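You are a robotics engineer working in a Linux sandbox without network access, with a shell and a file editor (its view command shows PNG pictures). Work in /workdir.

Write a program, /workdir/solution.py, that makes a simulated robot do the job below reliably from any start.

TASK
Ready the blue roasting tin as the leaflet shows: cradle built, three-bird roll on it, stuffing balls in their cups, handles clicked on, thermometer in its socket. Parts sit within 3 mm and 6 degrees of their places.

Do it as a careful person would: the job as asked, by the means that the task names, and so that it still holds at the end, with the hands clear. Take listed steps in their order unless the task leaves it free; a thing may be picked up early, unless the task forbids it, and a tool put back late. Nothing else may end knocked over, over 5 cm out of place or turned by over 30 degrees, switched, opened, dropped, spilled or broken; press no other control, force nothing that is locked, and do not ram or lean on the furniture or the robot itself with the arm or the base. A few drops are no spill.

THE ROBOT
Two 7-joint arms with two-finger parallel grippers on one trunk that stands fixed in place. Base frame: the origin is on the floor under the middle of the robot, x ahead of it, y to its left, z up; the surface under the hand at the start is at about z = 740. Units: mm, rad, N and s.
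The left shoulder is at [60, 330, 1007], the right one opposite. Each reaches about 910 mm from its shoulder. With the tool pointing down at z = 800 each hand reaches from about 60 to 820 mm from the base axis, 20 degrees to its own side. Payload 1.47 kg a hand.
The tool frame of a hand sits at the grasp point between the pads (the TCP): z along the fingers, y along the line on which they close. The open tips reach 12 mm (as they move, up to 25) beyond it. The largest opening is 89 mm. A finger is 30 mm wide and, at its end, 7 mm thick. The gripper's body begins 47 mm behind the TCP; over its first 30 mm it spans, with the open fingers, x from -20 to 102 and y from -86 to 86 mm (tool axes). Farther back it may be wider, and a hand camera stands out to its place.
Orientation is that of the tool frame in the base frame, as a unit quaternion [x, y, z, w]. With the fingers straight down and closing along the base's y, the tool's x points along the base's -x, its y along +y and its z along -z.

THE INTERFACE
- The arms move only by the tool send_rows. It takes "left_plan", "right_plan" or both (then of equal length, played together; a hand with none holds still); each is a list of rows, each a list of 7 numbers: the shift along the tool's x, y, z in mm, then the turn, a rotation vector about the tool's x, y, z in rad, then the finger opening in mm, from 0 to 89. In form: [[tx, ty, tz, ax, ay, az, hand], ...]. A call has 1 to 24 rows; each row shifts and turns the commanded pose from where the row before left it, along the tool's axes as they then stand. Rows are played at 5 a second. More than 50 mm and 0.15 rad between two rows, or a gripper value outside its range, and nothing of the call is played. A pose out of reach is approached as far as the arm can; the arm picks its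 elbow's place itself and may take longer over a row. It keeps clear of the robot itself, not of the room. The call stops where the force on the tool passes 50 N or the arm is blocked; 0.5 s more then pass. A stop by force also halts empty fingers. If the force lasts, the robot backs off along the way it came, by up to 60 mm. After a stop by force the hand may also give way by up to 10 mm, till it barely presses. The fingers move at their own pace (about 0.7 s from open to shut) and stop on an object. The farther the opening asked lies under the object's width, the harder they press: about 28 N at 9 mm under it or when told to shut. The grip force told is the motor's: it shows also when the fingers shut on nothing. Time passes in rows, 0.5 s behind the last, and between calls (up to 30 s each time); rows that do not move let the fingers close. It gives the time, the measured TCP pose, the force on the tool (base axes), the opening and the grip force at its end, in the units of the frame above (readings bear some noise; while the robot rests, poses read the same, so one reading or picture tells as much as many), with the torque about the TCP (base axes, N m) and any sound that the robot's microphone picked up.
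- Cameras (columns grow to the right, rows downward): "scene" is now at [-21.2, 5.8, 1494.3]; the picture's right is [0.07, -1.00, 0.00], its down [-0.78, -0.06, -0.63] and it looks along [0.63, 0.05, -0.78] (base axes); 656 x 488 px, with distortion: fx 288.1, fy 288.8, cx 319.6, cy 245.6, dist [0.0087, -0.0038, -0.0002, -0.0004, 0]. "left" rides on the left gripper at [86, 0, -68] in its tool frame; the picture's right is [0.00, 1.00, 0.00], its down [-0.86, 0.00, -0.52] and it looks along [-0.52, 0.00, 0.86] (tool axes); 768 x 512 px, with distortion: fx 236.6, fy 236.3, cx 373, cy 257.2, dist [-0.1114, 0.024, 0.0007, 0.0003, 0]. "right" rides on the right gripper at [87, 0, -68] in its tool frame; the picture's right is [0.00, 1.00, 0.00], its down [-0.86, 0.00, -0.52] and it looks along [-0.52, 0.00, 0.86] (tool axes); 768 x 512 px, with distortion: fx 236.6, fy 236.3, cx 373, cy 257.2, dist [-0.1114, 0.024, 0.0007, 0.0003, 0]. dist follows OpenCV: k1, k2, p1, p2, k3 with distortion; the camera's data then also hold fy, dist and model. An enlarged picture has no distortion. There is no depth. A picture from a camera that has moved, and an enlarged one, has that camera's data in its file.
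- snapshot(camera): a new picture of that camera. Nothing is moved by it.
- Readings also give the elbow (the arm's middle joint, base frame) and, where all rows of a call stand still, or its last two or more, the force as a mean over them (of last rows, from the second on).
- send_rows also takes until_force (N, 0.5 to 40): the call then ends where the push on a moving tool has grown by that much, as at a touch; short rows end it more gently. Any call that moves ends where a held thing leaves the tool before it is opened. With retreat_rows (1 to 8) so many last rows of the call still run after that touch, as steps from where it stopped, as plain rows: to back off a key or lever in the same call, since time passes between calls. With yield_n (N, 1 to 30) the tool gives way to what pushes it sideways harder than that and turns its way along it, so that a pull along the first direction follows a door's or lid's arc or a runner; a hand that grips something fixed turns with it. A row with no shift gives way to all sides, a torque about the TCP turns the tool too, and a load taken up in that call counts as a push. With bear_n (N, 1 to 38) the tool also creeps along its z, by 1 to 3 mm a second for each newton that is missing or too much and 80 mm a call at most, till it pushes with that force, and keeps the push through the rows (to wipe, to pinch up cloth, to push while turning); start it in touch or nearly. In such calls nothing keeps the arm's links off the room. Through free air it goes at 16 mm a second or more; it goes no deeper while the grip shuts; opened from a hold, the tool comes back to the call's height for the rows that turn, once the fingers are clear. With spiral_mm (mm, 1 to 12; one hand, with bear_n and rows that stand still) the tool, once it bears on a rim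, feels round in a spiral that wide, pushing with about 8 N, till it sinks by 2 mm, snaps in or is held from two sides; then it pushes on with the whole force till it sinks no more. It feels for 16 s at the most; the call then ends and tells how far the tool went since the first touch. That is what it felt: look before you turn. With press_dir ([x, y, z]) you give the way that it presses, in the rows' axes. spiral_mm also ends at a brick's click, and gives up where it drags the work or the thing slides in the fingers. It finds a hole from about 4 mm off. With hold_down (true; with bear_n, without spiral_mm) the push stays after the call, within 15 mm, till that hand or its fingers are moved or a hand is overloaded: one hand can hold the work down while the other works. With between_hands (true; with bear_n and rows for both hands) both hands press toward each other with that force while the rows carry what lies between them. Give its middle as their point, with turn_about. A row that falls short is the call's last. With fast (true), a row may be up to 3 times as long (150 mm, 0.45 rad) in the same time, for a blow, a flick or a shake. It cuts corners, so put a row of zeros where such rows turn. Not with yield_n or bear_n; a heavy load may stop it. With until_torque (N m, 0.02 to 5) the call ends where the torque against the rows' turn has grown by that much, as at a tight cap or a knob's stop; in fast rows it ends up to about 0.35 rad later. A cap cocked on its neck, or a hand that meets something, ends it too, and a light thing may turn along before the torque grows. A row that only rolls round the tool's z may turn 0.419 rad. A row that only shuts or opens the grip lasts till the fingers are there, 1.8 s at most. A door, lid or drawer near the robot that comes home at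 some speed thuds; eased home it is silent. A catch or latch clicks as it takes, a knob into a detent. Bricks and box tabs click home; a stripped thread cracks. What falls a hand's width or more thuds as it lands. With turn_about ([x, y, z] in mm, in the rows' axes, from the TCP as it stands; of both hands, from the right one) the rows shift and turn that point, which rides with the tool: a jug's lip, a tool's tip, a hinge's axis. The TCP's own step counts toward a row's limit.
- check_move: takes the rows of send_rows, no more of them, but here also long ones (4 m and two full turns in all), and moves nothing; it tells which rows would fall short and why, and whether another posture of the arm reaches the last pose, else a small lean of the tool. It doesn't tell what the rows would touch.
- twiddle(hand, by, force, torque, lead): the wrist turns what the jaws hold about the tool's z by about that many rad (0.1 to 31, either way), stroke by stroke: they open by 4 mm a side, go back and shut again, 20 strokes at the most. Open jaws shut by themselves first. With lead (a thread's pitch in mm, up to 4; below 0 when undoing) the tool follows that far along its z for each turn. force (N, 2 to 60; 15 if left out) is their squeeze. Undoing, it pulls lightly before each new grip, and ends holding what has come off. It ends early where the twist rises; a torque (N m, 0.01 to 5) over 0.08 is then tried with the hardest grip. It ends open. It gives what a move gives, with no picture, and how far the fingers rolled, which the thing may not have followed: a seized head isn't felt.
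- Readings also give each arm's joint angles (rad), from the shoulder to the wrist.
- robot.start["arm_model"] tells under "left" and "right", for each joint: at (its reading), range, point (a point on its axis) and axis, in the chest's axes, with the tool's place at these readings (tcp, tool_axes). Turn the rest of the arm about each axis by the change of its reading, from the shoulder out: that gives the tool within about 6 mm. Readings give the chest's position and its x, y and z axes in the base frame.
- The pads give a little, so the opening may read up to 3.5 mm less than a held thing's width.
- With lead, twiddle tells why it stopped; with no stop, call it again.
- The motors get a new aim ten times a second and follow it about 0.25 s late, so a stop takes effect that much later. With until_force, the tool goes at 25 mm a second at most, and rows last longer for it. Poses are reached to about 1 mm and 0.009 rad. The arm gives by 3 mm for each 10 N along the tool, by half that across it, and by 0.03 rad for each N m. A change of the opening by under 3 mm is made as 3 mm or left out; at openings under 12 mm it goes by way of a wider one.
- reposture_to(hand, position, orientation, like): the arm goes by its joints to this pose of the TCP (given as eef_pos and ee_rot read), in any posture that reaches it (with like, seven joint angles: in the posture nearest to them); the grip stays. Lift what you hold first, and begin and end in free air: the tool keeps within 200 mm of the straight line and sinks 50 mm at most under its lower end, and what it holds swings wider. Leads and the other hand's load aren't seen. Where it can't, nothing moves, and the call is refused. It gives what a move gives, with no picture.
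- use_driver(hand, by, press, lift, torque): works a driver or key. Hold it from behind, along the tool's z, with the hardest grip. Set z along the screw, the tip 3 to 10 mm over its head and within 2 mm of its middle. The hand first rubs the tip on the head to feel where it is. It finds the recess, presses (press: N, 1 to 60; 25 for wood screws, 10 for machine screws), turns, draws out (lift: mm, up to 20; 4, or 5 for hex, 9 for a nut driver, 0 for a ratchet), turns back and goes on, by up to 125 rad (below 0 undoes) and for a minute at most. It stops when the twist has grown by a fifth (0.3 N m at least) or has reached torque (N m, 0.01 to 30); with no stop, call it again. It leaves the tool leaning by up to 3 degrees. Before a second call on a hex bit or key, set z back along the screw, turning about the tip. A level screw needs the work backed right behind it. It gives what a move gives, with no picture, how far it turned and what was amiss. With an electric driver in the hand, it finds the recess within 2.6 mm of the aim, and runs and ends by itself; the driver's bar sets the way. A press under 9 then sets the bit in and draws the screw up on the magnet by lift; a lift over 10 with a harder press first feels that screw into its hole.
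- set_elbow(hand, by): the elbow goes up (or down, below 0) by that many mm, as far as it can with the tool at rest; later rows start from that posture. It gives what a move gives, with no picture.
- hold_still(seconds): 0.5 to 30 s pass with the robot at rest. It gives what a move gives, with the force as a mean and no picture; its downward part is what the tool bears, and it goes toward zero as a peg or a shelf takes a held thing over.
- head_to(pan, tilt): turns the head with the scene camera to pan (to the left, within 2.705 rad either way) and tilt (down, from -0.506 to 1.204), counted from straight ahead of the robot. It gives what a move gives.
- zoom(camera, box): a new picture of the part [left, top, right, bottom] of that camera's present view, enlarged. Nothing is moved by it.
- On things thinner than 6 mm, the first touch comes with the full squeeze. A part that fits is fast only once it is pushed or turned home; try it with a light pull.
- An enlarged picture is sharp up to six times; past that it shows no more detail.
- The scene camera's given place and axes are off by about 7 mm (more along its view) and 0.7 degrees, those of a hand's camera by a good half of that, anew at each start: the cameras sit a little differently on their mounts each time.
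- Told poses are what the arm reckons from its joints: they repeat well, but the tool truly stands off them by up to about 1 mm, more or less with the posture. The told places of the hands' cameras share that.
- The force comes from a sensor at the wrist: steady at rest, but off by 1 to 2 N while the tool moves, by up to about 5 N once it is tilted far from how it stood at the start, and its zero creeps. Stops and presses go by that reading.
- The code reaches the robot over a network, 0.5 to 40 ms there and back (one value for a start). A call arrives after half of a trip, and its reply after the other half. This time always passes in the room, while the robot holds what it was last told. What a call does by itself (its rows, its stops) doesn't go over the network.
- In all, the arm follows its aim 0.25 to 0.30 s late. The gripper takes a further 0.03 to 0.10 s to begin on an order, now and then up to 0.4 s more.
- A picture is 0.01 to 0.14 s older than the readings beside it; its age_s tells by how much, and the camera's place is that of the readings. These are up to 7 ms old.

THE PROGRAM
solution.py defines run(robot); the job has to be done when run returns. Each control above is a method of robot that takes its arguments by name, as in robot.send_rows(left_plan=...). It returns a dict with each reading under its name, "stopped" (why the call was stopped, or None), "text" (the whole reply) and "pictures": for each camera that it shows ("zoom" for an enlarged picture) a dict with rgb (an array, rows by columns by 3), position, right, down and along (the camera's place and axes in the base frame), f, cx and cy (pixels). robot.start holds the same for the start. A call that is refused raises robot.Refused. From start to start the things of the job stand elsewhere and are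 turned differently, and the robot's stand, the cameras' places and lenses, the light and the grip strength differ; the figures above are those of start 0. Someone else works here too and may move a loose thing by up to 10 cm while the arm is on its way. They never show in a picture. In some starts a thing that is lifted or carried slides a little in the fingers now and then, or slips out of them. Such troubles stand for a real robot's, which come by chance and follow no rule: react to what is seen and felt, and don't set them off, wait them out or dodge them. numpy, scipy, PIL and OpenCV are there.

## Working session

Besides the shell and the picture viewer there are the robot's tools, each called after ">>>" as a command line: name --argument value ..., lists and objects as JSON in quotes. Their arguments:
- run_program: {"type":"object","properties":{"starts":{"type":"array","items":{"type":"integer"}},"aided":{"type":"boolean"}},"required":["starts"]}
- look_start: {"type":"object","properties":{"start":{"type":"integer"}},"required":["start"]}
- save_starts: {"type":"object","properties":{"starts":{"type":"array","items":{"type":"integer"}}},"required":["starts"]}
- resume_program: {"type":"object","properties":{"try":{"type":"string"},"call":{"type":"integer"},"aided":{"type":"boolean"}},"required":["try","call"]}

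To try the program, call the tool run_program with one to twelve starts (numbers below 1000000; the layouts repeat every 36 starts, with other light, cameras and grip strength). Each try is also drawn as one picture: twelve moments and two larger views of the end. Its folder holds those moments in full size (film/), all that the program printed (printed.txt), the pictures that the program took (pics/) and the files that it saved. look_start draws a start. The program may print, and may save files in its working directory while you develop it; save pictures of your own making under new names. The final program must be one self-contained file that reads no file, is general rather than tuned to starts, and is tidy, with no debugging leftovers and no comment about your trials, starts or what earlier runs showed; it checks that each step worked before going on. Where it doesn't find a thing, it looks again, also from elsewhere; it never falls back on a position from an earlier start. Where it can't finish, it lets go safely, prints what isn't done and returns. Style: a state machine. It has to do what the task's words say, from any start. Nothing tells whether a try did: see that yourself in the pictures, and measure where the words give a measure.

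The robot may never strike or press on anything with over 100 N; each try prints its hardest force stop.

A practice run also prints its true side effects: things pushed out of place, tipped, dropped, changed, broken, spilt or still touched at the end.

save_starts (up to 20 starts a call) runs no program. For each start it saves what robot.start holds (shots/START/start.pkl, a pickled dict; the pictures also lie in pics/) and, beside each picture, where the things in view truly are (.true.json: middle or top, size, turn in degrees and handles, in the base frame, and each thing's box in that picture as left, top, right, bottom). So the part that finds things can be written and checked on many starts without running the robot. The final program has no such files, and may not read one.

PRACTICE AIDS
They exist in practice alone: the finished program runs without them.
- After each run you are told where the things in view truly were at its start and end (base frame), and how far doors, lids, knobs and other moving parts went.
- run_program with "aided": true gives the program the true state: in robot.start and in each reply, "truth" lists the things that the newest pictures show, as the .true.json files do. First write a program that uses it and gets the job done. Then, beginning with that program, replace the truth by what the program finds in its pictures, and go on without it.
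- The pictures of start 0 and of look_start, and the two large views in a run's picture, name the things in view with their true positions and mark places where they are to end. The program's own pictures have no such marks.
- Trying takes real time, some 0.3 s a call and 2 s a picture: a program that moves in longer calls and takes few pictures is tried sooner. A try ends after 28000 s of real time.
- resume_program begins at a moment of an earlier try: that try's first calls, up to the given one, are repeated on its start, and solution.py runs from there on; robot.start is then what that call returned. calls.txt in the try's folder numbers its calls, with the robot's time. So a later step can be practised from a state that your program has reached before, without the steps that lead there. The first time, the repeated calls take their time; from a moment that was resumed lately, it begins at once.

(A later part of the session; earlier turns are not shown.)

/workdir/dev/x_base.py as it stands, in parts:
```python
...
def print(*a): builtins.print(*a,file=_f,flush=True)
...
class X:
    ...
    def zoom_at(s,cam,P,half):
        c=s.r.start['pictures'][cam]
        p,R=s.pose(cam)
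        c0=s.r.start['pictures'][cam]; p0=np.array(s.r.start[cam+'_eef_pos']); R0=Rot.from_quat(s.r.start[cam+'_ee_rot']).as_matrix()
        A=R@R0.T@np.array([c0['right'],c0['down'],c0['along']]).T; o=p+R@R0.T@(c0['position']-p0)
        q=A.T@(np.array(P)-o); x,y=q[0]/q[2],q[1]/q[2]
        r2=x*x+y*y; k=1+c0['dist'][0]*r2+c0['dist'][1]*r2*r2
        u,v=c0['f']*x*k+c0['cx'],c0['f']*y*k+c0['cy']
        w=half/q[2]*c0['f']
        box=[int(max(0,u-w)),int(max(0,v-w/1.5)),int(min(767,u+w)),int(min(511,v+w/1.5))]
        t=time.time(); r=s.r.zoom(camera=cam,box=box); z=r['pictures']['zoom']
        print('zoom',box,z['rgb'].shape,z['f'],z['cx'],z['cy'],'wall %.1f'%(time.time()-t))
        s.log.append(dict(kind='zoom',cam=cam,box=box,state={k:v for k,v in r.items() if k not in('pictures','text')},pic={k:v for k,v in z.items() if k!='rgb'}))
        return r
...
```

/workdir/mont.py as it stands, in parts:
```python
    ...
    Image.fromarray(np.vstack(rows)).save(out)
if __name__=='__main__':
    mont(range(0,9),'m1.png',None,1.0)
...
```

View /workdir/m1.png

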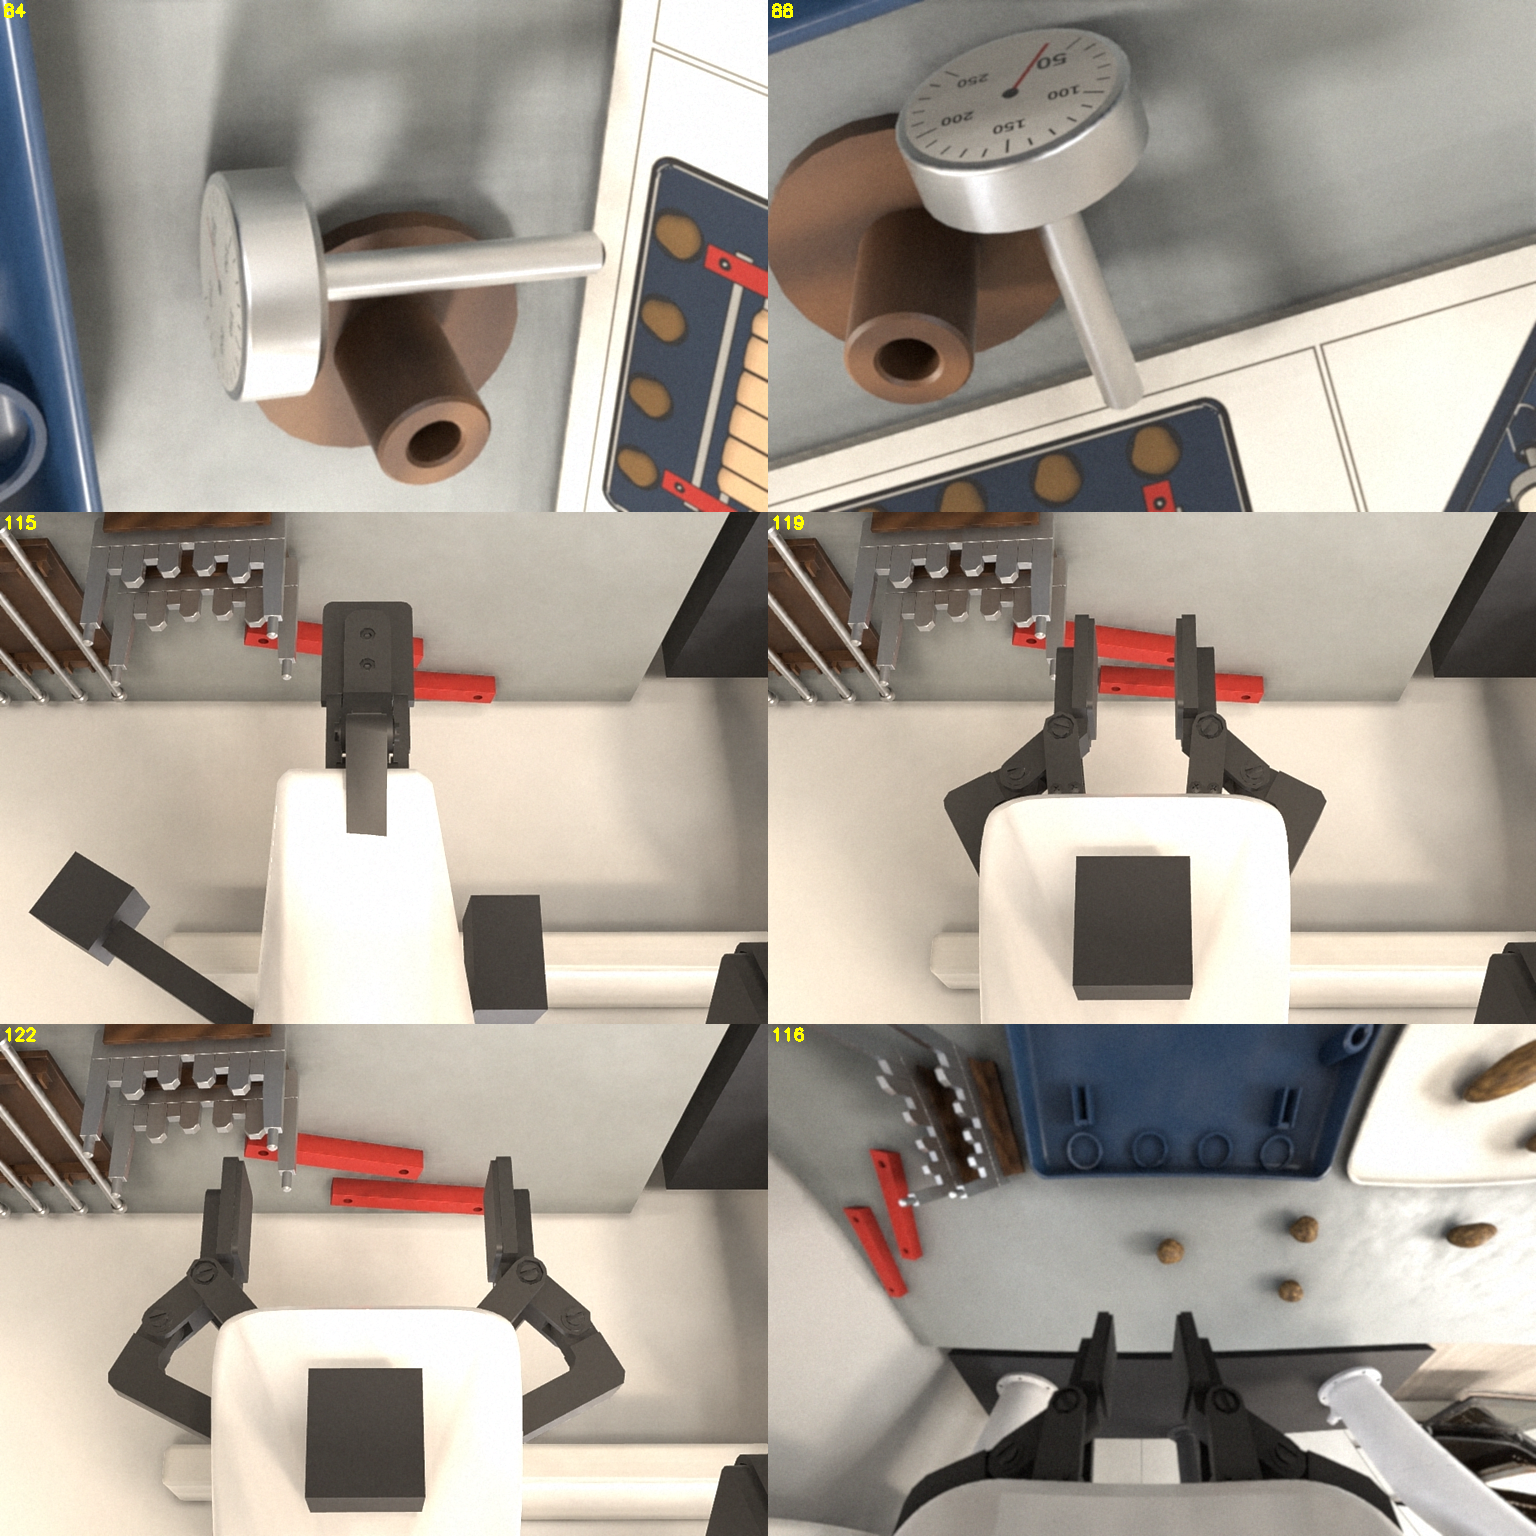

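```bash
mkdir -p /workdir/src; cd /workdir; cat > src/10_geom.py <<'E'
import itertools

import cv2
import numpy as np
from scipy.optimize import least_squares
from scipy.spatial.transform import Rotation

# ---------------------------------------------------------------- rigid poses (4 x 4, mm)

X, Y, Z = np.eye(3)


def unit(v):
    v = np.asarray(v, float)
    return v / np.maximum(np.linalg.norm(v, axis=-1, keepdims=True), 1e-9)


def shift(x=0.0, y=0.0, z=0.0):
    T = np.eye(4)
    T[:3, 3] = x, y, z
    return T


def turn(axis, degrees):
    return twist([0, 0, 0, *(unit(axis) * degrees)])


def twist(v):
    """The pose with shift v[:3] and rotation vector v[3:] (degrees)."""
    T = shift(*v[:3])
    T[:3, :3] = cv2.Rodrigues(np.radians(np.asarray(v[3:], float)))[0]
    return T


def untwist(T):
    return np.r_[T[:3, 3], Rotation.from_matrix(T[:3, :3]).as_rotvec(degrees=True)]


def inverse(T):
    out = np.eye(4)
    out[:3, :3] = T[:3, :3].T
    out[:3, 3] = -T[:3, :3].T @ T[:3, 3]
    return out


def carry(T, points):
    return np.asarray(points, float) @ T[:3, :3].T + T[:3, 3]


def flat(x, y, z, yaw):
    return shift(x, y, z) @ turn(Z, yaw)


def yaw_of(T):
    return np.degrees(np.arctan2(T[1, 0], T[0, 0]))


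def wrap(degrees, period=360.0):
    return (degrees + period / 2) % period - period / 2


def apart(A, B):
    """Distance (mm) and angle (degrees) between two poses."""
    v = untwist(inverse(A) @ B)
    return np.linalg.norm(v[:3]), np.linalg.norm(v[3:])


def axes_pose(origin, x, z):
    z = unit(z)
    x = unit(x - z * (z @ x))
    T = shift(*origin)
    T[:3, :3] = np.c_[x, np.cross(z, x), z]
    return T


E
cat > src/20_shape.py <<'E'
# ---------------------------------------------------------------- shapes

class Shape:
    """A part in its own frame: sample points on its edges, and the convex solids that can hide them."""

    PLANES = 14

    def __init__(self, spacing=3.0):
        self.spacing = spacing
        self.points = np.zeros((0, 3))
        self.tangents = np.zeros((0, 3))
        self.rounds = np.zeros((0, 7))
        self.solids = np.zeros((0, self.PLANES, 4))

    def _steps(self, length):
        n = max(1, int(round(length / self.spacing + 0.013)))
        return (np.arange(n)[:, None] + 0.5) / n

    def line(self, corners, T=np.eye(4), closed=False):
        corners = carry(T, corners)
        ends = np.roll(corners, -1, axis=0)
        for a, b in list(zip(corners, ends))[:None if closed else -1]:
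            points = a + self._steps(np.linalg.norm(b - a)) * (b - a)
            self.points = np.r_[self.points, points]
            self.tangents = np.r_[self.tangents, np.tile(unit(b - a), (len(points), 1))]
        return self

    def circle(self, radius, z, T=np.eye(4), first=0.0, sweep=360.0):
        a = np.radians(first + sweep * self._steps(max(np.radians(sweep) * radius, sweep / 36 * self.spacing)))
        self.points = np.r_[self.points, carry(T, np.c_[radius * np.cos(a), radius * np.sin(a), a * 0 + z])]
        self.tangents = np.r_[self.tangents, np.c_[-np.sin(a), np.cos(a), a * 0] @ T[:3, :3].T]
        return self

    def prism(self, outline, z0, z1, T=np.eye(4)):
        """A solid over a convex, anticlockwise outline."""
        outline = np.asarray(outline, float)
        side = unit(np.roll(outline, -1, axis=0) - outline)
        normals = np.r_[np.c_[side[:, 1], -side[:, 0], side[:, 0] * 0], [Z, -Z]]
        offsets = np.r_[(normals[:-2, :2] * outline).sum(1), z1, -z0]
        normals = normals @ T[:3, :3].T
        planes = np.c_[normals, offsets + normals @ T[:3, 3]]
        self.solids = np.r_[self.solids, planes[np.arange(self.PLANES) % len(planes)][None]]
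        return self

    def box(self, low, high, T=np.eye(4), edges=False):
        (x0, y0, z0), (x1, y1, z1) = np.minimum(low, high), np.maximum(low, high)
        outline = [(x0, y0), (x1, y0), (x1, y1), (x0, y1)]
        if edges:
            self.extrusion(outline, z0, z1, T)
        return self.prism(outline, z0, z1, T)

    def extrusion(self, outline, z0, z1, T=np.eye(4)):
        for z in (z0, z1):
            self.line([(x, y, z) for x, y in outline], T, closed=True)
        for x, y in outline:
            self.line([(x, y, z0), (x, y, z1)], T)
        return self

    def cylinder(self, radius, z0, z1, T=np.eye(4), rims=(0, 1)):
        for k in rims:
            self.circle(radius, (z0, z1)[k], T)
        middles = carry(T, np.array([0, 0, z0]) + self._steps(z1 - z0) * [0, 0, z1 - z0])
        self.rounds = np.r_[self.rounds, np.c_[middles, np.tile([*T[:3, 2], radius], (len(middles), 1))]]
        a = np.radians(np.arange(12) * 30)
        return self.prism(np.c_[np.cos(a), np.sin(a)] * radius, z0, z1, T)

    def solids_at(self, T):
        normals = self.solids[..., :3] @ T[:3, :3].T
        return np.concatenate([normals, (self.solids[..., 3] + normals @ T[:3, 3])[..., None]], -1)

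    def add(self, other, T=np.eye(4)):
        self.points = np.r_[self.points, carry(T, other.points)]
        self.tangents = np.r_[self.tangents, other.tangents @ T[:3, :3].T]
        r = other.rounds
        self.rounds = np.r_[self.rounds, np.c_[carry(T, r[:, :3]), r[:, 3:6] @ T[:3, :3].T, r[:, 6]]]
        self.solids = np.r_[self.solids, other.solids_at(T)]
        return self

    def edges(self, eye):
        """Edge points and tangents, with the outlines of the round parts as seen from eye."""
        middles, axes, radii = self.rounds[:, :3], self.rounds[:, 3:6], self.rounds[:, 6:]
        sight = eye - middles
        sight -= axes * (sight * axes).sum(1, keepdims=True)
        sine = np.minimum(radii / np.maximum(np.linalg.norm(sight, axis=1, keepdims=True), 1e-6), 1)
        near = middles + radii * sine * unit(sight)
        side = radii * np.sqrt(1 - sine ** 2) * np.cross(axes, unit(sight))
        return np.r_[self.points, near + side, near - side], np.r_[self.tangents, axes, axes]


def hidden(points, eye, solids, margin=-0.2):
    """Which points lie behind (or in) one of the solids, grown by margin."""
    out = np.zeros(len(points), bool)
    for planes in solids:
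        room = planes[:, 3] + margin - points @ planes[:, :3].T
        rate = (eye - points) @ planes[:, :3].T
        t = room / np.where(np.abs(rate) < 1e-9, 1e-9, rate)
        out |= np.where(rate < -1e-9, t, 0).max(1).clip(0) < np.where(rate >= -1e-9, t, 1).min(1).clip(None, 1)
    return out


E
cat > src/30_picture.py <<'E'
# ---------------------------------------------------------------- pictures and model fitting

def camera_pose(data):
    T = shift(*data["position"])
    u, _, v = np.linalg.svd(np.array([data["right"], data["down"], data["along"]]).T)
    T[:3, :3] = u @ v
    return T


class Picture:
    """An enlarged, undistorted picture. screens are solids (base frame) that may stand in the way."""

    def __init__(self, data, mount=np.eye(4), screens=()):
        self.rgb = np.ascontiguousarray(data["rgb"])
        self.told = camera_pose(data)
        self.pose = self.told @ mount
        self.f, self.centre = data["f"], np.array([data["cx"], data["cy"]])
        self.screens = list(screens)
        self.size = np.array(self.rgb.shape[1::-1])
        self.tone = cv2.GaussianBlur(np.log(self.rgb.astype(np.float32) + 25), (0, 0), 0.9)
        self._fields = {}

    @property
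    def eye(self):
        return self.pose[:3, 3]

    def project(self, points, pose=None):
        local = carry(inverse(self.pose if pose is None else pose), points)
        return self.f * local[..., :2] / np.maximum(local[..., 2:], 1.0) + self.centre

    def rays(self, pixels):
        pixels = (np.asarray(pixels, float) - self.centre) / self.f
        return unit(np.concatenate([pixels, np.ones_like(pixels[..., :1])], -1)) @ self.pose[:3, :3].T

    def at_height(self, pixels, z):
        rays = self.rays(pixels)
        return self.eye + rays * (z - self.eye[2]) / np.minimum(rays[..., 2:], -0.02)

    def scale(self, point):
        """Pixels per mm at a point."""
        return self.f / max((point - self.eye) @ self.pose[:3, 2], 10.0)

    def shows(self, pixels, border=4):
        return ((pixels >= border) & (pixels < self.size - border)).all(-1)

    def field(self, blur):
        """Edge direction as a doubled-angle complex number: 1 long on a clear edge, 0 on a plain surface."""
        blur = round(blur * 2) / 2
        if blur not in self._fields:
            if blur:
                field = cv2.GaussianBlur(self.field(0).view(np.float32).reshape(*self.size[::-1], 2), (0, 0), blur)
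            else:
                gx, gy = (cv2.Sobel(self.tone, -1, *d, scale=0.125) for d in ((1, 0), (0, 1)))
                xx, yy, xy = (cv2.GaussianBlur((a * b).sum(2), (0, 0), 0.7) for a, b in ((gx, gx), (gy, gy), (gx, gy)))
                floor = 8 * np.median((xx + yy)[::4, ::4]) + 2e-4
                field = np.dstack([xx - yy, 2 * xy]) / (xx + yy + floor)[..., None]
            self._fields[blur] = np.ascontiguousarray(field, np.float32).view(np.complex64)[..., 0]
        return self._fields[blur]

    def outline(self, shape, T, most=None):
        """The shape's edges that this picture shows: points (shape frame), pixels and normals."""
        eye = carry(inverse(T), self.eye)
        points, tangents = shape.edges(eye)
        pixels = self.project(carry(T, points))
        keep = self.shows(pixels) & (np.abs((unit(points - eye) * tangents).sum(1)) < 0.95)
        keep[keep] = ~hidden(points[keep], eye, shape.solids)
        keep[keep] = ~hidden(carry(T, points[keep]), self.eye, self.screens, 1.0)
        index = np.flatnonzero(keep)
        if most and len(index) > most:
            index = index[np.linspace(0, len(index) - 1, most).astype(int)]
        along = unit(self.project(carry(T, points[index] + 0.2 * tangents[index])) - pixels[index])
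        return points[index], pixels[index], along[:, ::-1] * [-1, 1]

    def agreement(self, pixels, normals, blur=0.0):
        """Per edge point: 1 where the picture has an edge in that direction, about 0 elsewhere."""
        u, v = np.moveaxis(np.clip(np.rint(pixels), 0, self.size - 1).astype(np.int32), -1, 0)
        return (self.field(blur)[v, u] * (normals[..., 0] - 1j * normals[..., 1]) ** 2).real * self.shows(pixels, 1)

    def matches(self, shape, T, reach):
        """For each shown edge point, the picture's edge across it, at most reach pixels away."""
        points, pixels, normals = self.outline(shape, T)
        if not len(points):
            return points, pixels, normals, np.zeros(0)
        steps = np.arange(-int(reach) - 3, int(reach) + 3.01, 0.5)
        profile = 0
        for side in (-2, 0, 2):
            grid = ((pixels + side * normals[:, ::-1] * [1, -1])[:, None] + steps[:, None] * normals[:, None])
            profile = profile + cv2.remap(self.tone, grid.astype(np.float32), None, cv2.INTER_LINEAR,
                                          borderMode=cv2.BORDER_REPLICATE) / 3
        slope = np.linalg.norm(profile[:, 4:] - profile[:, :-4], axis=2) / 2
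        steps = steps[3:-3]
        left, middle, right = slope[:, :-2], slope[:, 1:-1], slope[:, 2:]
        merit = np.sqrt(middle) * np.exp(-0.5 * (steps / reach) ** 2) * ((middle >= left) & (middle > right))
        row, best = np.arange(len(points)), merit.argmax(1)
        left, middle, right = left[row, best], middle[row, best], right[row, best]
        offset = steps[best] + 0.25 * (right - left) / np.maximum(2 * middle - left - right, 1e-6)
        found = pixels + offset[:, None] * normals
        weight = self.agreement(found, normals).clip(0) * (merit[row, best] > 0)
        keep = weight > 0.15
        return points[keep], found[keep], normals[keep], weight[keep]


def misfit(picture, match, T, camera=None):
    """Robust residuals (pixels) of matched edges for a pose of the shape, and of the camera."""
    points, pixels, normals, weight = match
    error = ((picture.project(carry(T, points), camera) - pixels) * normals).sum(1)
    return np.sign(error) * np.sqrt(weight * np.log1p(error ** 2))


def support(pictures, shape, T):
    """How much of the shape's outline the pictures bear out, from 0 to 1."""
    values = np.concatenate([p.agreement(*p.outline(shape, T)[1:]) for p in pictures])
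    return values.sum() / (len(values) + 8)


def search(pictures, shape, T, span, grain=0.7):
    """The best pose within span (mm and degrees along and about the shape's axes) of T, coarse to fine."""
    span = np.array(span, float)
    random = np.random.default_rng(0)
    size = np.sqrt((shape.edges(carry(inverse(T), pictures[0].eye))[0] ** 2).mean(0))
    lever = np.r_[1, 1, 1, np.radians(np.sqrt((size ** 2).sum() - size ** 2)).clip(0.1)]
    views = [(p, *p.outline(shape, T, 260)) for p in pictures]
    views = [view for view in views if len(view[1])]
    if not views:
        return T
    step = grain
    while np.prod(np.ceil(2 * span * lever / step).clip(1)) > 5000:
        step *= 1.15
    counts = np.ceil(2 * span * lever / step).clip(1).astype(int)
    trials = np.array(list(itertools.product(*[(np.arange(n) + 0.5) / n * 2 - 1 for n in counts]))) * span
    while True:
        turns = Rotation.from_rotvec(trials[:, 3:], degrees=True).as_matrix().astype(np.float32)
        score = 0
        for picture, points, _, normals in views:
            M = (inverse(picture.pose) @ T).astype(np.float32)
            local = points.astype(np.float32) @ (M[:3, :3] @ turns).transpose(0, 2, 1) + carry(M, trials[:, None, :3])
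            pixels = picture.f * local[..., :2] / np.maximum(local[..., 2:], 1) + picture.centre
            blur = min(0.4 * step * picture.scale(T[:3, 3]), 14)
            score = score + picture.agreement(pixels, normals, blur).sum(1)
        best = trials[np.argsort(-score)[:30]]
        if step <= grain:
            return T @ twist(best[0])
        spread = np.minimum(0.8 * step / lever, span)
        trials = np.r_[best, (best[:, None] + random.uniform(-1, 1, (len(best), 40, 6)) * spread).reshape(-1, 6)]
        step *= 0.55


def refine(pictures, shape, T, span, prior=None):
    """T fitted to the edges nearby; it stays near prior, the more so the smaller span is."""
    span = np.array(span, float)
    free = span > 0
    prior = T if prior is None else prior
    v = untwist(inverse(prior) @ T)

    def pose(values):
        v[free] = values
        return prior @ twist(v)

    for reach in (1.2, 0.8, 0.6):
        found = [(p, p.matches(shape, T, max(1.5, reach * p.scale(T[:3, 3])))) for p in pictures]
        result = least_squares(lambda values: np.concatenate(
            [misfit(p, m, pose(values)) for p, m in found] + [4 * values / span[free]]),
            v[free].copy(), method="lm", max_nfev=80, ftol=1e-4)
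        T = pose(result.x)
    return T


def locate(pictures, shape, T, span, grain=0.7):
    """The pose near T that fits the pictures best, and its support."""
    T = refine(pictures, shape, search(pictures, shape, T, span, grain), span, T)
    return T, support(pictures, shape, T)


E
cat > dev/v.py <<'E'
import sys,glob,json,pickle,time
sys.path.insert(0,'/workdir/dev')
for _f in sorted(glob.glob('/workdir/src/[0-8]*.py')): exec(compile(open(_f).read(),_f,'exec'))
from PIL import Image
np.set_printoptions(precision=2,suppress=True,linewidth=170)
def load(run,n,mount=np.eye(4)):
    f=glob.glob(f'/workdir/runs/{run}*/pics/{n:03d}_*.png')[0]
    c=json.load(open(f[:-4]+'.json')); c['rgb']=np.array(Image.open(f).convert('RGB')); return Picture(c,mount)
def draw(p,items,s=1,gamma=1.0):
    im=cv2.resize(p.rgb,None,fx=s,fy=s,interpolation=cv2.INTER_CUBIC)
    if gamma!=1: im=(255*(im/255.)**gamma).astype(np.uint8)
    cols=[(255,255,0),(0,255,0),(255,0,255),(0,255,255)]
    for k,(sh,T) in enumerate(items):
        _,px,n=p.outline(sh,T)
        for (u,v),(a,b) in zip((px+0.5)*s-0.5,n):
            cv2.line(im,(int((u-1.2*b)*16),int((v+1.2*a)*16)),(int((u+1.2*b)*16),int((v-1.2*a)*16)),cols[k%4],1,cv2.LINE_AA,4)
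    return im
def sheet(ims,cols=2,out='/workdir/m1.png',w=None):
    if w: ims=[cv2.resize(i,(w,w*2//3),interpolation=cv2.INTER_AREA) for i in ims]
    ims=list(ims)
    while len(ims)%cols: ims.append(ims[0]*0)
    Image.fromarray(np.vstack([np.hstack(ims[k:k+cols]) for k in range(0,len(ims),cols)])).save(out)
def tri(obs):
    A=np.zeros((3,3));b=np.zeros(3); L=[(p.eye,p.rays(uv)) for p,uv in obs]
    for o,d in L:
        M=np.eye(3)-np.outer(d,d);A+=M;b+=M@o
    p=np.linalg.solve(A,b)
    return p,np.array([np.linalg.norm(np.cross(p-o,d)) for o,d in L])
def top(p,c,half,z,s=3):
    xs=np.arange(-half[0],half[0],1/s); ys=np.arange(half[1],-half[1],-1/s)
    G=np.stack([*np.meshgrid(xs,ys),np.full((len(ys),len(xs)),z)],-1)
    im=cv2.remap(p.rgb,p.project(carry(c,G)).astype(np.float32),None,cv2.INTER_CUBIC)
    for x in range(-int(half[0]//10)*10,int(half[0]),10):
        for y in range(-int(half[1]//10)*10,int(half[1]),10):
            cv2.circle(im,(int(round((x+half[0])*s)),int(round((half[1]-y)*s))),1 if (x%50 or y%50) else 3,(255,255,0),-1)
    return im
E
cd dev; python3 - <<'E'
from v import *
T=flat(565,60,740,-90)
sheet([top(load('006',6),T,(165,125),3,3),top(load('006',6),T,(165,125),36,3)],2)
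E
```

```text
(no output)
```

View /workdir/m1.png

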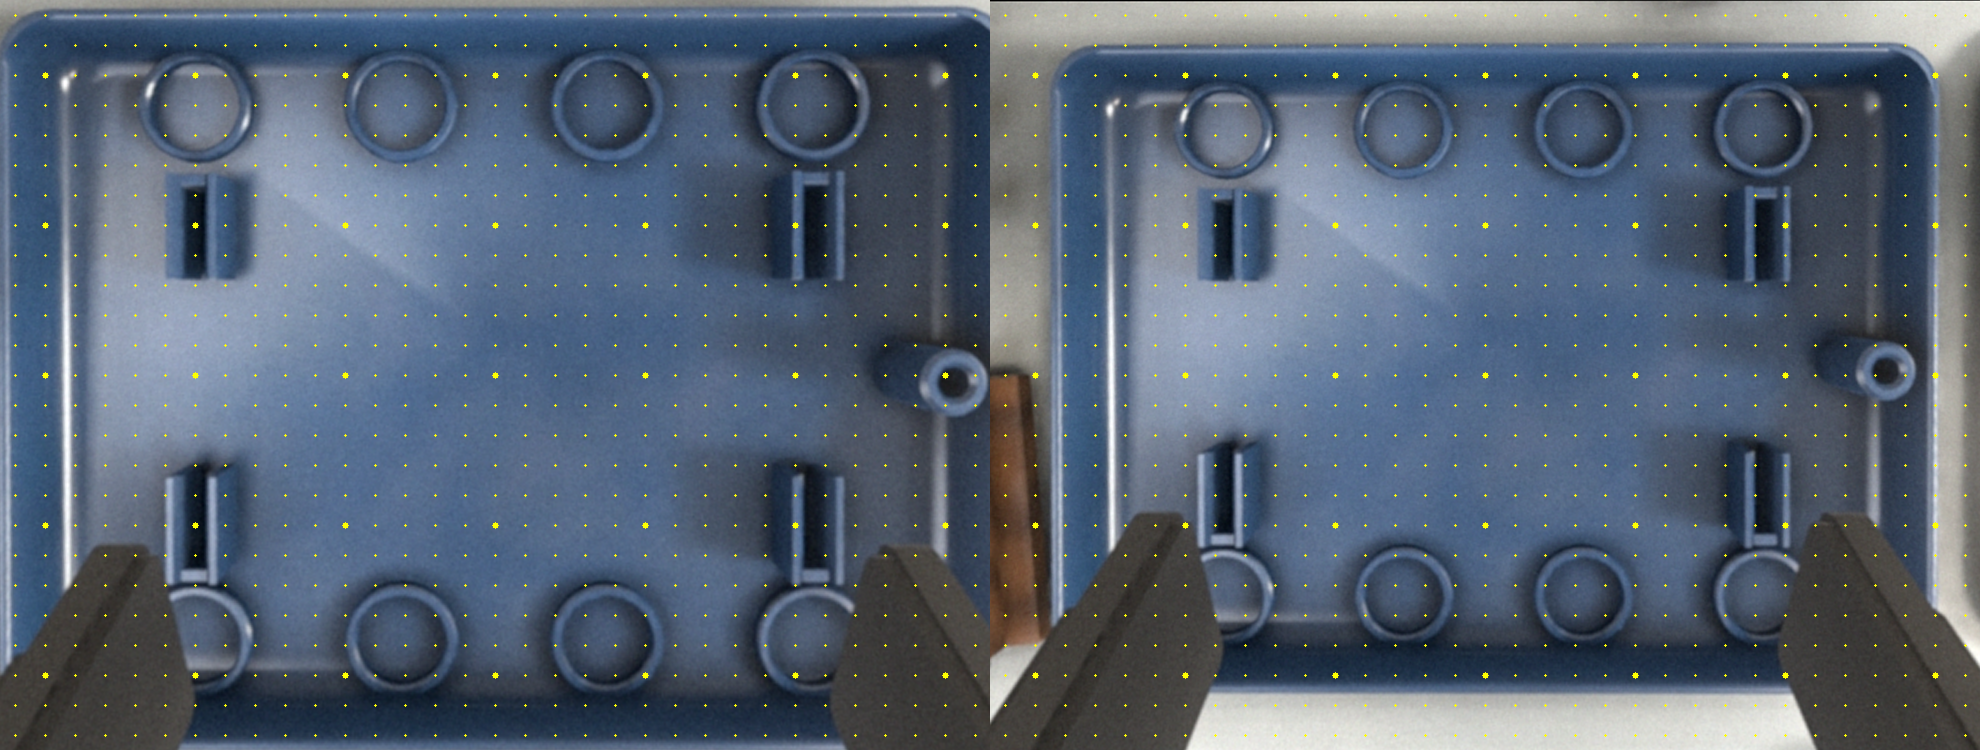

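```bash
cd /workdir/dev; cat > fit_tin.py <<'E'
from v import *
names='a b rz rc cx1 cx2 cy cz ro ri sx sg sw sy0 sy1 sy2 sz kx kz kro kri'.split()
init=dict(a=149,b=109,rz=35.5,rc=15,cx1=33.5,cx2=100.5,cy=87,cz=7,ro=18,ri=15,sx=93,sg=3.7,sw=7.3,sy0=28,sy1=58.5,sy2=62,sz=27,kx=132,kz=38,kro=9.5,kri=5)
def build(d):
    s=Shape(3)
    a,b,r=d['a'],d['b'],d['rc']
    for k in (1,-1):
        s.line([(-a+20,k*b,d['rz']),(a-20,k*b,d['rz'])]); s.line([(k*a,-b+20,d['rz']),(k*a,b-20,d['rz'])])
        for x in (d['cx1'],d['cx2'],-d['cx1'],-d['cx2']):
            s.circle(d['ro'],d['cz']-1,shift(x,k*d['cy'])); s.circle(d['ri'],d['cz'],shift(x,k*d['cy']))
        for x in (d['sx'],-d['sx']):
            for j in (1,-1):
                s.box((x+j*d['sg'],k*d['sy0'],3),(x+j*d['sw'],k*d['sy2'],d['sz']))
                s.line([(x+j*d['sg'],k*d['sy1'],d['sz']),(x+j*d['sg'],k*d['sy0'],d['sz']),(x+j*d['sw'],k*d['sy0'],d['sz']),(x+j*d['sw'],k*d['sy2'],d['sz']),(x,k*d['sy2'],d['sz'])])
            s.line([(x-d['sg'],k*d['sy1'],d['sz']),(x+d['sg'],k*d['sy1'],d['sz'])])
    s.cylinder(d['kro'],3,d['kz'],shift(d['kx']),rims=(1,)); s.circle(d['kri'],d['kz'],shift(d['kx']))
    return s
def parfit(build,d,pics,poses,mount,reach,free_mount=True,per_view=0.5,tdof=(0,1,5),fixed=()):
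    names=[k for k in d if k not in fixed]; s0=build(d); nv=len(pics); data=[]
    for p in pics:
        for j,T in enumerate(poses):
            eye=carry(inverse(T),p.eye); P0,_=s0.edges(eye)
            m=p.matches(s0,T,max(1.5,reach*p.scale(T[:3,3])))
            if not len(m[0]): continue
            idx=np.array([np.argmin(((P0-q)**2).sum(1)) for q in m[0]])
            data.append((p,j,eye,idx,m))
    D=[]
    for k in names:
        e=dict(d); e[k]+=1e-3; s1=build(e)
        D.append([(s1.edges(eye)[0][idx]-m[0])/1e-3 for p,j,eye,idx,m in data])
    D=[np.array([Dk[i] for Dk in D]).reshape(len(names),len(data[i][3]),3) for i in range(len(data))]
    n=len(names); nt=len(tdof)*len(poses)
    def un(x):
        Ts=[]
        for j,T in enumerate(poses):
            v=np.zeros(6); v[list(tdof)]=x[n+6+j*len(tdof):n+6+(j+1)*len(tdof)]; Ts.append(T@twist(v))
        return x[:n],mount@twist(x[n:n+6]),Ts,x[n+6+nt:].reshape(nv,3)
    def res(x):
        dd,M,Ts,pv=un(x); out=[dd*0.3,x[n:n+6]*(0.1 if free_mount else 1e3),pv.ravel()*5/per_view]
        for (p,j,eye,idx,m),Di in zip(data,D):
            out.append(misfit(p,(m[0]+np.tensordot(dd,Di,1),*m[1:]),Ts[j],shift(*pv[pics.index(p)])@p.told@M))
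        return np.concatenate(out)
    r=least_squares(res,np.zeros(n+6+nt+3*nv),method='lm',max_nfev=1500,ftol=1e-5)
    dd,M,Ts,pv=un(r.x); e=dict(d)
    for k,v in zip(names,dd): e[k]+=v
    for p,v in zip(pics,pv): p.pose=shift(*v)@p.told@M
    return e,Ts,M,pv,np.sqrt((r.fun**2).mean())
if __name__=='__main__':
    pics=[load('006',n) for n in (6,11,16,20,25,29,7,12,17,21,26,30)]
    T=flat(565,60,740,-90); d=init; s=build(d); M=np.eye(4)
    for p in pics[:6]:
        t=time.time(); Ti,sup=locate([p],s,T,[8,8,6,0,0,1]); print(untwist(inverse(T)@Ti),sup,time.time()-t)
        p.pose=T@inverse(Ti)@p.pose
    for p,q in zip(pics[6:],pics[:6]): p.pose=q.pose
    for reach in (1.5,1.2,1,0.7,0.6):
        d,(T,),M,pv,e=parfit(build,d,pics,[T],M,reach)
        print({k:round(float(v),2) for k,v in d.items()},untwist(T),untwist(M),e)
    print(pv)
    np.save('mount2L.npy',M)
    sheet([draw(p,[(build(d),T)]) for p in (pics[0],pics[7],pics[8],pics[10])])
E
time python3 fit_tin.py
```

```text
[ 3.29  2.28 -0.84  0.    0.   -0.03] 0.6167658961959046 0.21983575820922852
[ 1.05 -2.08 -1.79  0.    0.    0.25] 0.6810801556580548 0.1748037338256836
[-0.46  3.07 -1.82  0.    0.    0.15] 0.7408611865473758 0.17725825309753418
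[ 1.61  4.05 -3.08  0.    0.    0.13] 0.5528139069490399 0.1954491138458252
[ 2.02  0.27 -1.08  0.    0.   -0.22] 0.66627997968659 0.17529559135437012
[-1.95 -1.8  -4.21  0.    0.    0.08] 0.604323911491794 0.16817498207092285
{'a': 140.08, 'b': 102.85, 'rz': 32.38, 'rc': 15.0, 'cx1': 31.65, 'cx2': 95.06, 'cy': 82.0, 'cz': 5.43, 'ro': 16.74, 'ri': 14.41, 'sx': 87.48, 'sg': 3.52, 'sw': 7.23, 'sy0': 26.93, 'sy1': 54.78, 'sy2': 58.67, 'sz': 24.83, 'kx': 124.15, 'kz': 34.12, 'kro': 8.82, 'kri': 4.91} [566.01  60.12 740.    -0.    -0.   -90.87] [-0.17  0.74 14.9  -0.04 -0.54  0.78] 0.9415002349898016
{'a': 134.94, 'b': 99.29, 'rz': 31.12, 'rc': 15.0, 'cx1': 30.47, 'cx2': 91.67, 'cy': 78.73, 'cz': 6.13, 'ro': 16.03, 'ri': 13.99, 'sx': 84.17, 'sg': 3.41, 'sw': 7.14, 'sy0': 26.3, 'sy1': 52.63, 'sy2': 56.39, 'sz': 24.99, 'kx': 119.24, 'kz': 33.33, 'kro': 8.55, 'kri': 4.4} [565.95  60.03 740.    -0.    -0.   -90.45] [-1.07  0.27 23.8  -0.16 -0.3   0.41] 0.9035294244185605
{'a': 131.33, 'b': 96.74, 'rz': 30.13, 'rc': 15.0, 'cx1': 29.62, 'cx2': 89.24, 'cy': 76.49, 'cz': 6.34, 'ro': 15.59, 'ri': 13.65, 'sx': 81.83, 'sg': 3.35, 'sw': 7.02, 'sy0': 26.02, 'sy1': 51.1, 'sy2': 54.79, 'sz': 24.85, 'kx': 115.71, 'kz': 32.64, 'kro': 8.45, 'kri': 3.99} [565.9  60.  740.   -0.   -0.  -90.3] [-1.45 -0.16 30.25 -0.25 -0.2   0.28] 0.8335631153674122
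{'a': 128.93, 'b': 95.0, 'rz': 29.25, 'rc': 15.0, 'cx1': 28.97, 'cx2': 87.44, 'cy': 74.91, 'cz': 6.49, 'ro': 15.27, 'ri': 13.38, 'sx': 80.21, 'sg': 3.27, 'sw': 6.76, 'sy0': 25.69, 'sy1': 50.02, 'sy2': 53.63, 'sz': 24.72, 'kx': 113.25, 'kz': 32.16, 'kro': 8.33, 'kri': 3.88} [565.84  59.98 740.    -0.    -0.   -90.05] [-1.62 -0.31 34.87 -0.28 -0.14  0.03] 0.7672061006915893
{'a': 127.11, 'b': 93.62, 'rz': 28.67, 'rc': 15.0, 'cx1': 28.46, 'cx2': 86.1, 'cy': 73.7, 'cz': 6.54, 'ro': 15.02, 'ri': 13.21, 'sx': 78.95, 'sg': 3.22, 'sw': 6.61, 'sy0': 25.29, 'sy1': 49.2, 'sy2': 52.72, 'sz': 24.5, 'kx': 111.38, 'kz': 31.9, 'kro': 8.2, 'kri': 3.82} [565.78  59.98 740.     0.     0.   -89.95] [-1.7  -0.22 38.41 -0.26 -0.11 -0.07] 0.7562073331629481
[[-0.11 -0.03 -0.08]
 [ 0.24  0.07  0.09]
 [ 0.29  0.43 -0.04]
 [-0.81 -0.31  0.24]
 [-0.13 -0.12 -0.22]
 [ 0.05 -0.03  0.22]
 [ 0.14  0.19 -0.1 ]
 [ 0.07 -0.08  0.15]
 [ 0.01  0.14 -0.19]
 [ 0.12 -0.06  0.01]
 [ 0.14  0.07 -0.01]
 [-0.02 -0.27 -0.06]]
real	0m12.412s
user	0m12.232s
sys	0m0.227s
```

View /workdir/m1.png

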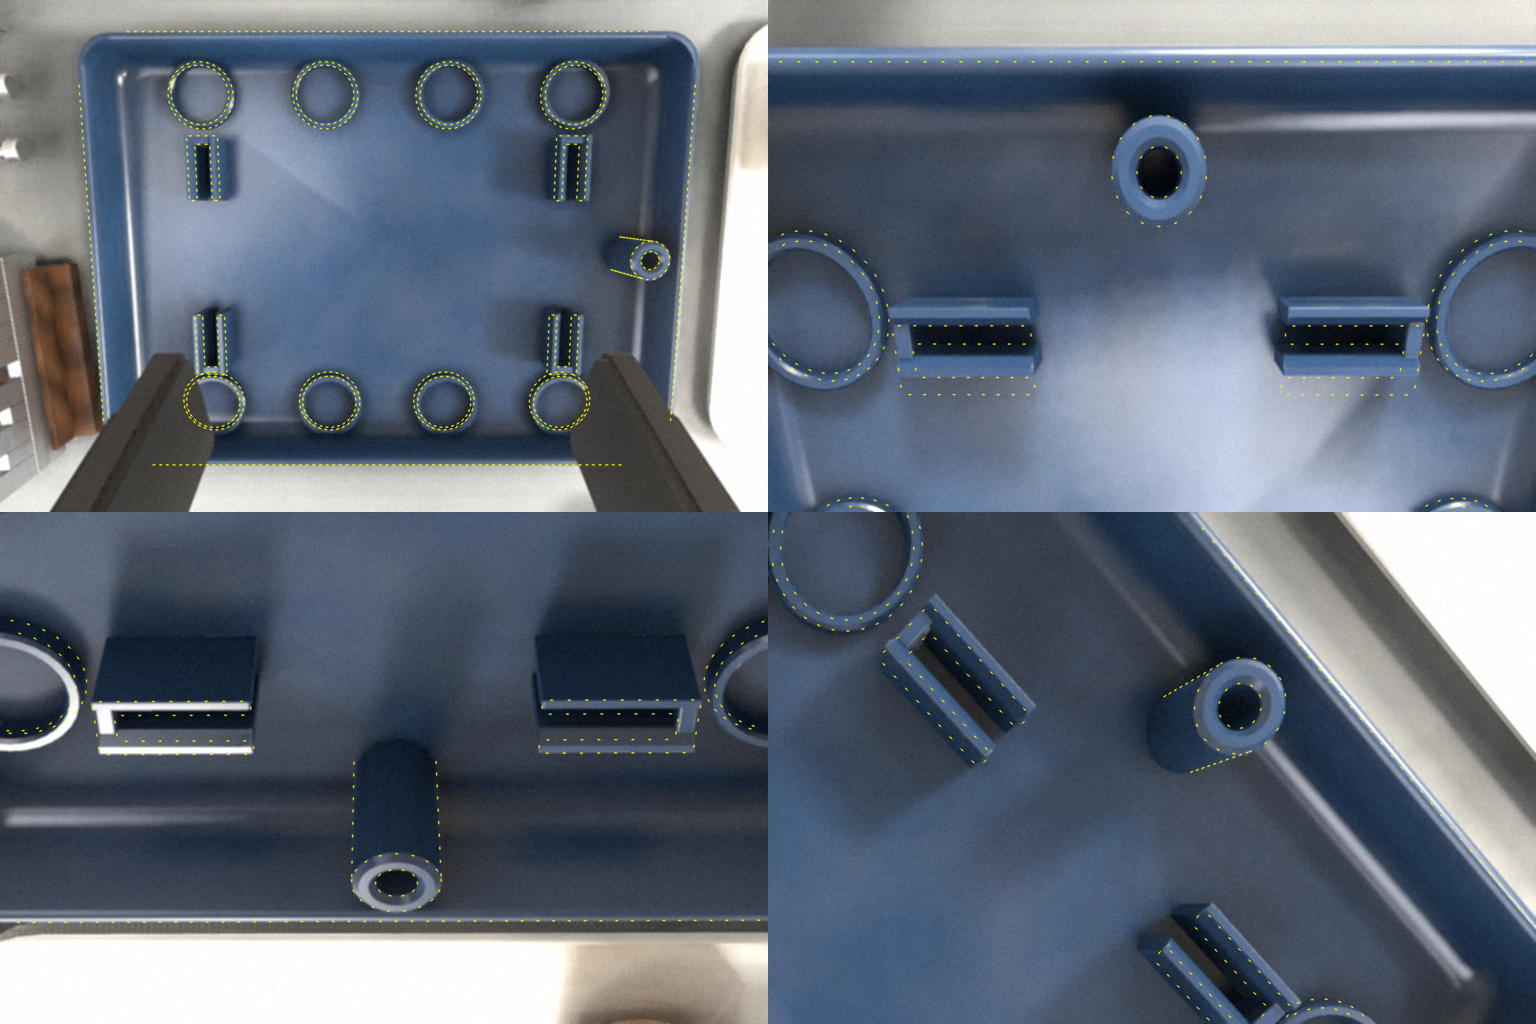

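```bash
cd /workdir/dev; cat > fit_tin2.py <<'E'
from v import *
from fit_tin import parfit
init=dict(a=149.7,b=109.7,rz=35,cx1=33.6,cx2=101,cy=87,cz=7.5,ro=17.8,ri=15.2,sx=93,sg=5,sw=7.4,sy0=28.5,sy1=58.5,sy2=62.3,sz=25,kx=132,kz=38,kro=9.5,kri=4.3,kch=2,ch=3,sg2=3.4)
def build(d):
    s=Shape(3)
    a,b=d['a'],d['b']
    for k in (1,-1):
        s.line([(-a+20,k*b,d['rz']),(a-20,k*b,d['rz'])]); s.line([(k*a,-b+20,d['rz']),(k*a,b-20,d['rz'])])
        for x in (d['cx1'],d['cx2'],-d['cx1'],-d['cx2']):
            s.circle(d['ro'],d['cz'],shift(x,k*d['cy'])); s.circle(d['ri'],d['cz'],shift(x,k*d['cy']))
        for x in (d['sx'],-d['sx']):
            for j in (1,-1):
                s.box((x+j*d['sg2'],k*d['sy0'],3),(x+j*d['sw'],k*d['sy2'],d['sz']-d['ch']))
                s.box((x+j*d['sg'],k*d['sy0'],3),(x+j*d['sw'],k*d['sy2'],d['sz']))
                s.line([(x+j*d['sg'],k*d['sy1'],d['sz']),(x+j*d['sg'],k*d['sy0'],d['sz']),(x+j*d['sw'],k*d['sy0'],d['sz']),(x+j*d['sw'],k*d['sy2'],d['sz']),(x,k*d['sy2'],d['sz'])])
                s.line([(x+j*d['sg2'],k*d['sy1'],d['sz']-d['ch']),(x+j*d['sg2'],k*d['sy0'],d['sz']-d['ch'])])
            s.line([(x-d['sg2'],k*d['sy1'],d['sz']),(x+d['sg2'],k*d['sy1'],d['sz'])])
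    s.cylinder(d['kro'],3,d['kz']-d['kch']-0.3,shift(d['kx']),rims=()); s.circle(d['kro'],d['kz'],shift(d['kx'])); s.circle(d['kri'],d['kz']-d['kch'],shift(d['kx']))
    return s
if __name__=='__main__':
    pics=[load('006',n) for n in (6,11,16,20,25,29,7,12,17,21,26,30)]+[load('003',n) for n in (2,4,5)]
    T=flat(565,60,740,-90); d=init; s=build(d); M=np.eye(4)
    for p in pics[:6]+pics[12:13]:
        Ti,sup=locate([p],s,T,[8,8,6,0,0,1]); p.pose=T@inverse(Ti)@p.pose
    for p,q in zip(pics[6:12]+pics[13:],pics[:6]+pics[12:13]*2): p.pose=q.pose
    for it,reach in enumerate((1.5,1.2,1,0.7,0.6,0.6,0.5)):
        d,(T,),M,pv,e=parfit(build,d,pics,[T],M,reach,fixed=('a','b') if it<4 else ())
        if it in(3,6): print({k:round(float(v),2) for k,v in d.items()},untwist(T),untwist(M),e)
    print(pv.T)
    np.save('mount2L.npy',M)
    sheet([draw(p,[(build(d),T)]) for p in (pics[13],pics[7],pics[8],pics[10])])
E
time python3 fit_tin2.py
```

```text
{'a': 149.7, 'b': 109.7, 'rz': 31.82, 'cx1': 33.84, 'cx2': 101.53, 'cy': 86.96, 'cz': 4.57, 'ro': 17.83, 'ri': 15.3, 'sx': 93.44, 'sg': 4.87, 'sw': 4.99, 'sy0': 28.59, 'sy1': 59.04, 'sy2': 63.05, 'sz': 22.52, 'kx': 130.6, 'kz': 35.86, 'kro': 9.65, 'kri': 4.48, 'kch': -0.03, 'ch': 4.23, 'sg2': 3.71} [565.53  60.04 740.     0.     0.   -89.89] [-2.27 -0.4   0.85 -0.34 -0.07 -0.05] 0.737100212307605
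{'a': 149.85, 'b': 110.35, 'rz': 31.96, 'cx1': 33.99, 'cx2': 101.95, 'cy': 87.32, 'cz': 4.51, 'ro': 17.93, 'ri': 15.32, 'sx': 93.38, 'sg': 4.96, 'sw': 4.96, 'sy0': 28.69, 'sy1': 58.94, 'sy2': 63.04, 'sz': 23.62, 'kx': 130.75, 'kz': 35.76, 'kro': 9.69, 'kri': 4.49, 'kch': 0.0, 'ch': 4.92, 'sg2': 3.39} [565.48  59.77 740.     0.     0.   -90.  ] [-1.45 -0.37 -0.11 -0.32 -0.24  0.05] 0.6804569497966788
[[-0.23 -0.09  0.05  0.37 -0.37  0.11  0.15 -0.06 -0.07 -0.04  0.09 -0.01  0.15 -0.05 -0.  ]
 [-0.06  0.17  0.07 -0.08 -0.38  0.13  0.26  0.22  0.16  0.22 -0.27  0.06 -0.21 -0.21 -0.07]
 [-0.05  0.03  0.07 -0.3  -0.08  0.34 -0.13  0.02 -0.06 -0.05  0.17  0.04  0.13 -0.02 -0.11]]
real	0m19.450s
user	0m19.836s
sys	0m0.277s
```

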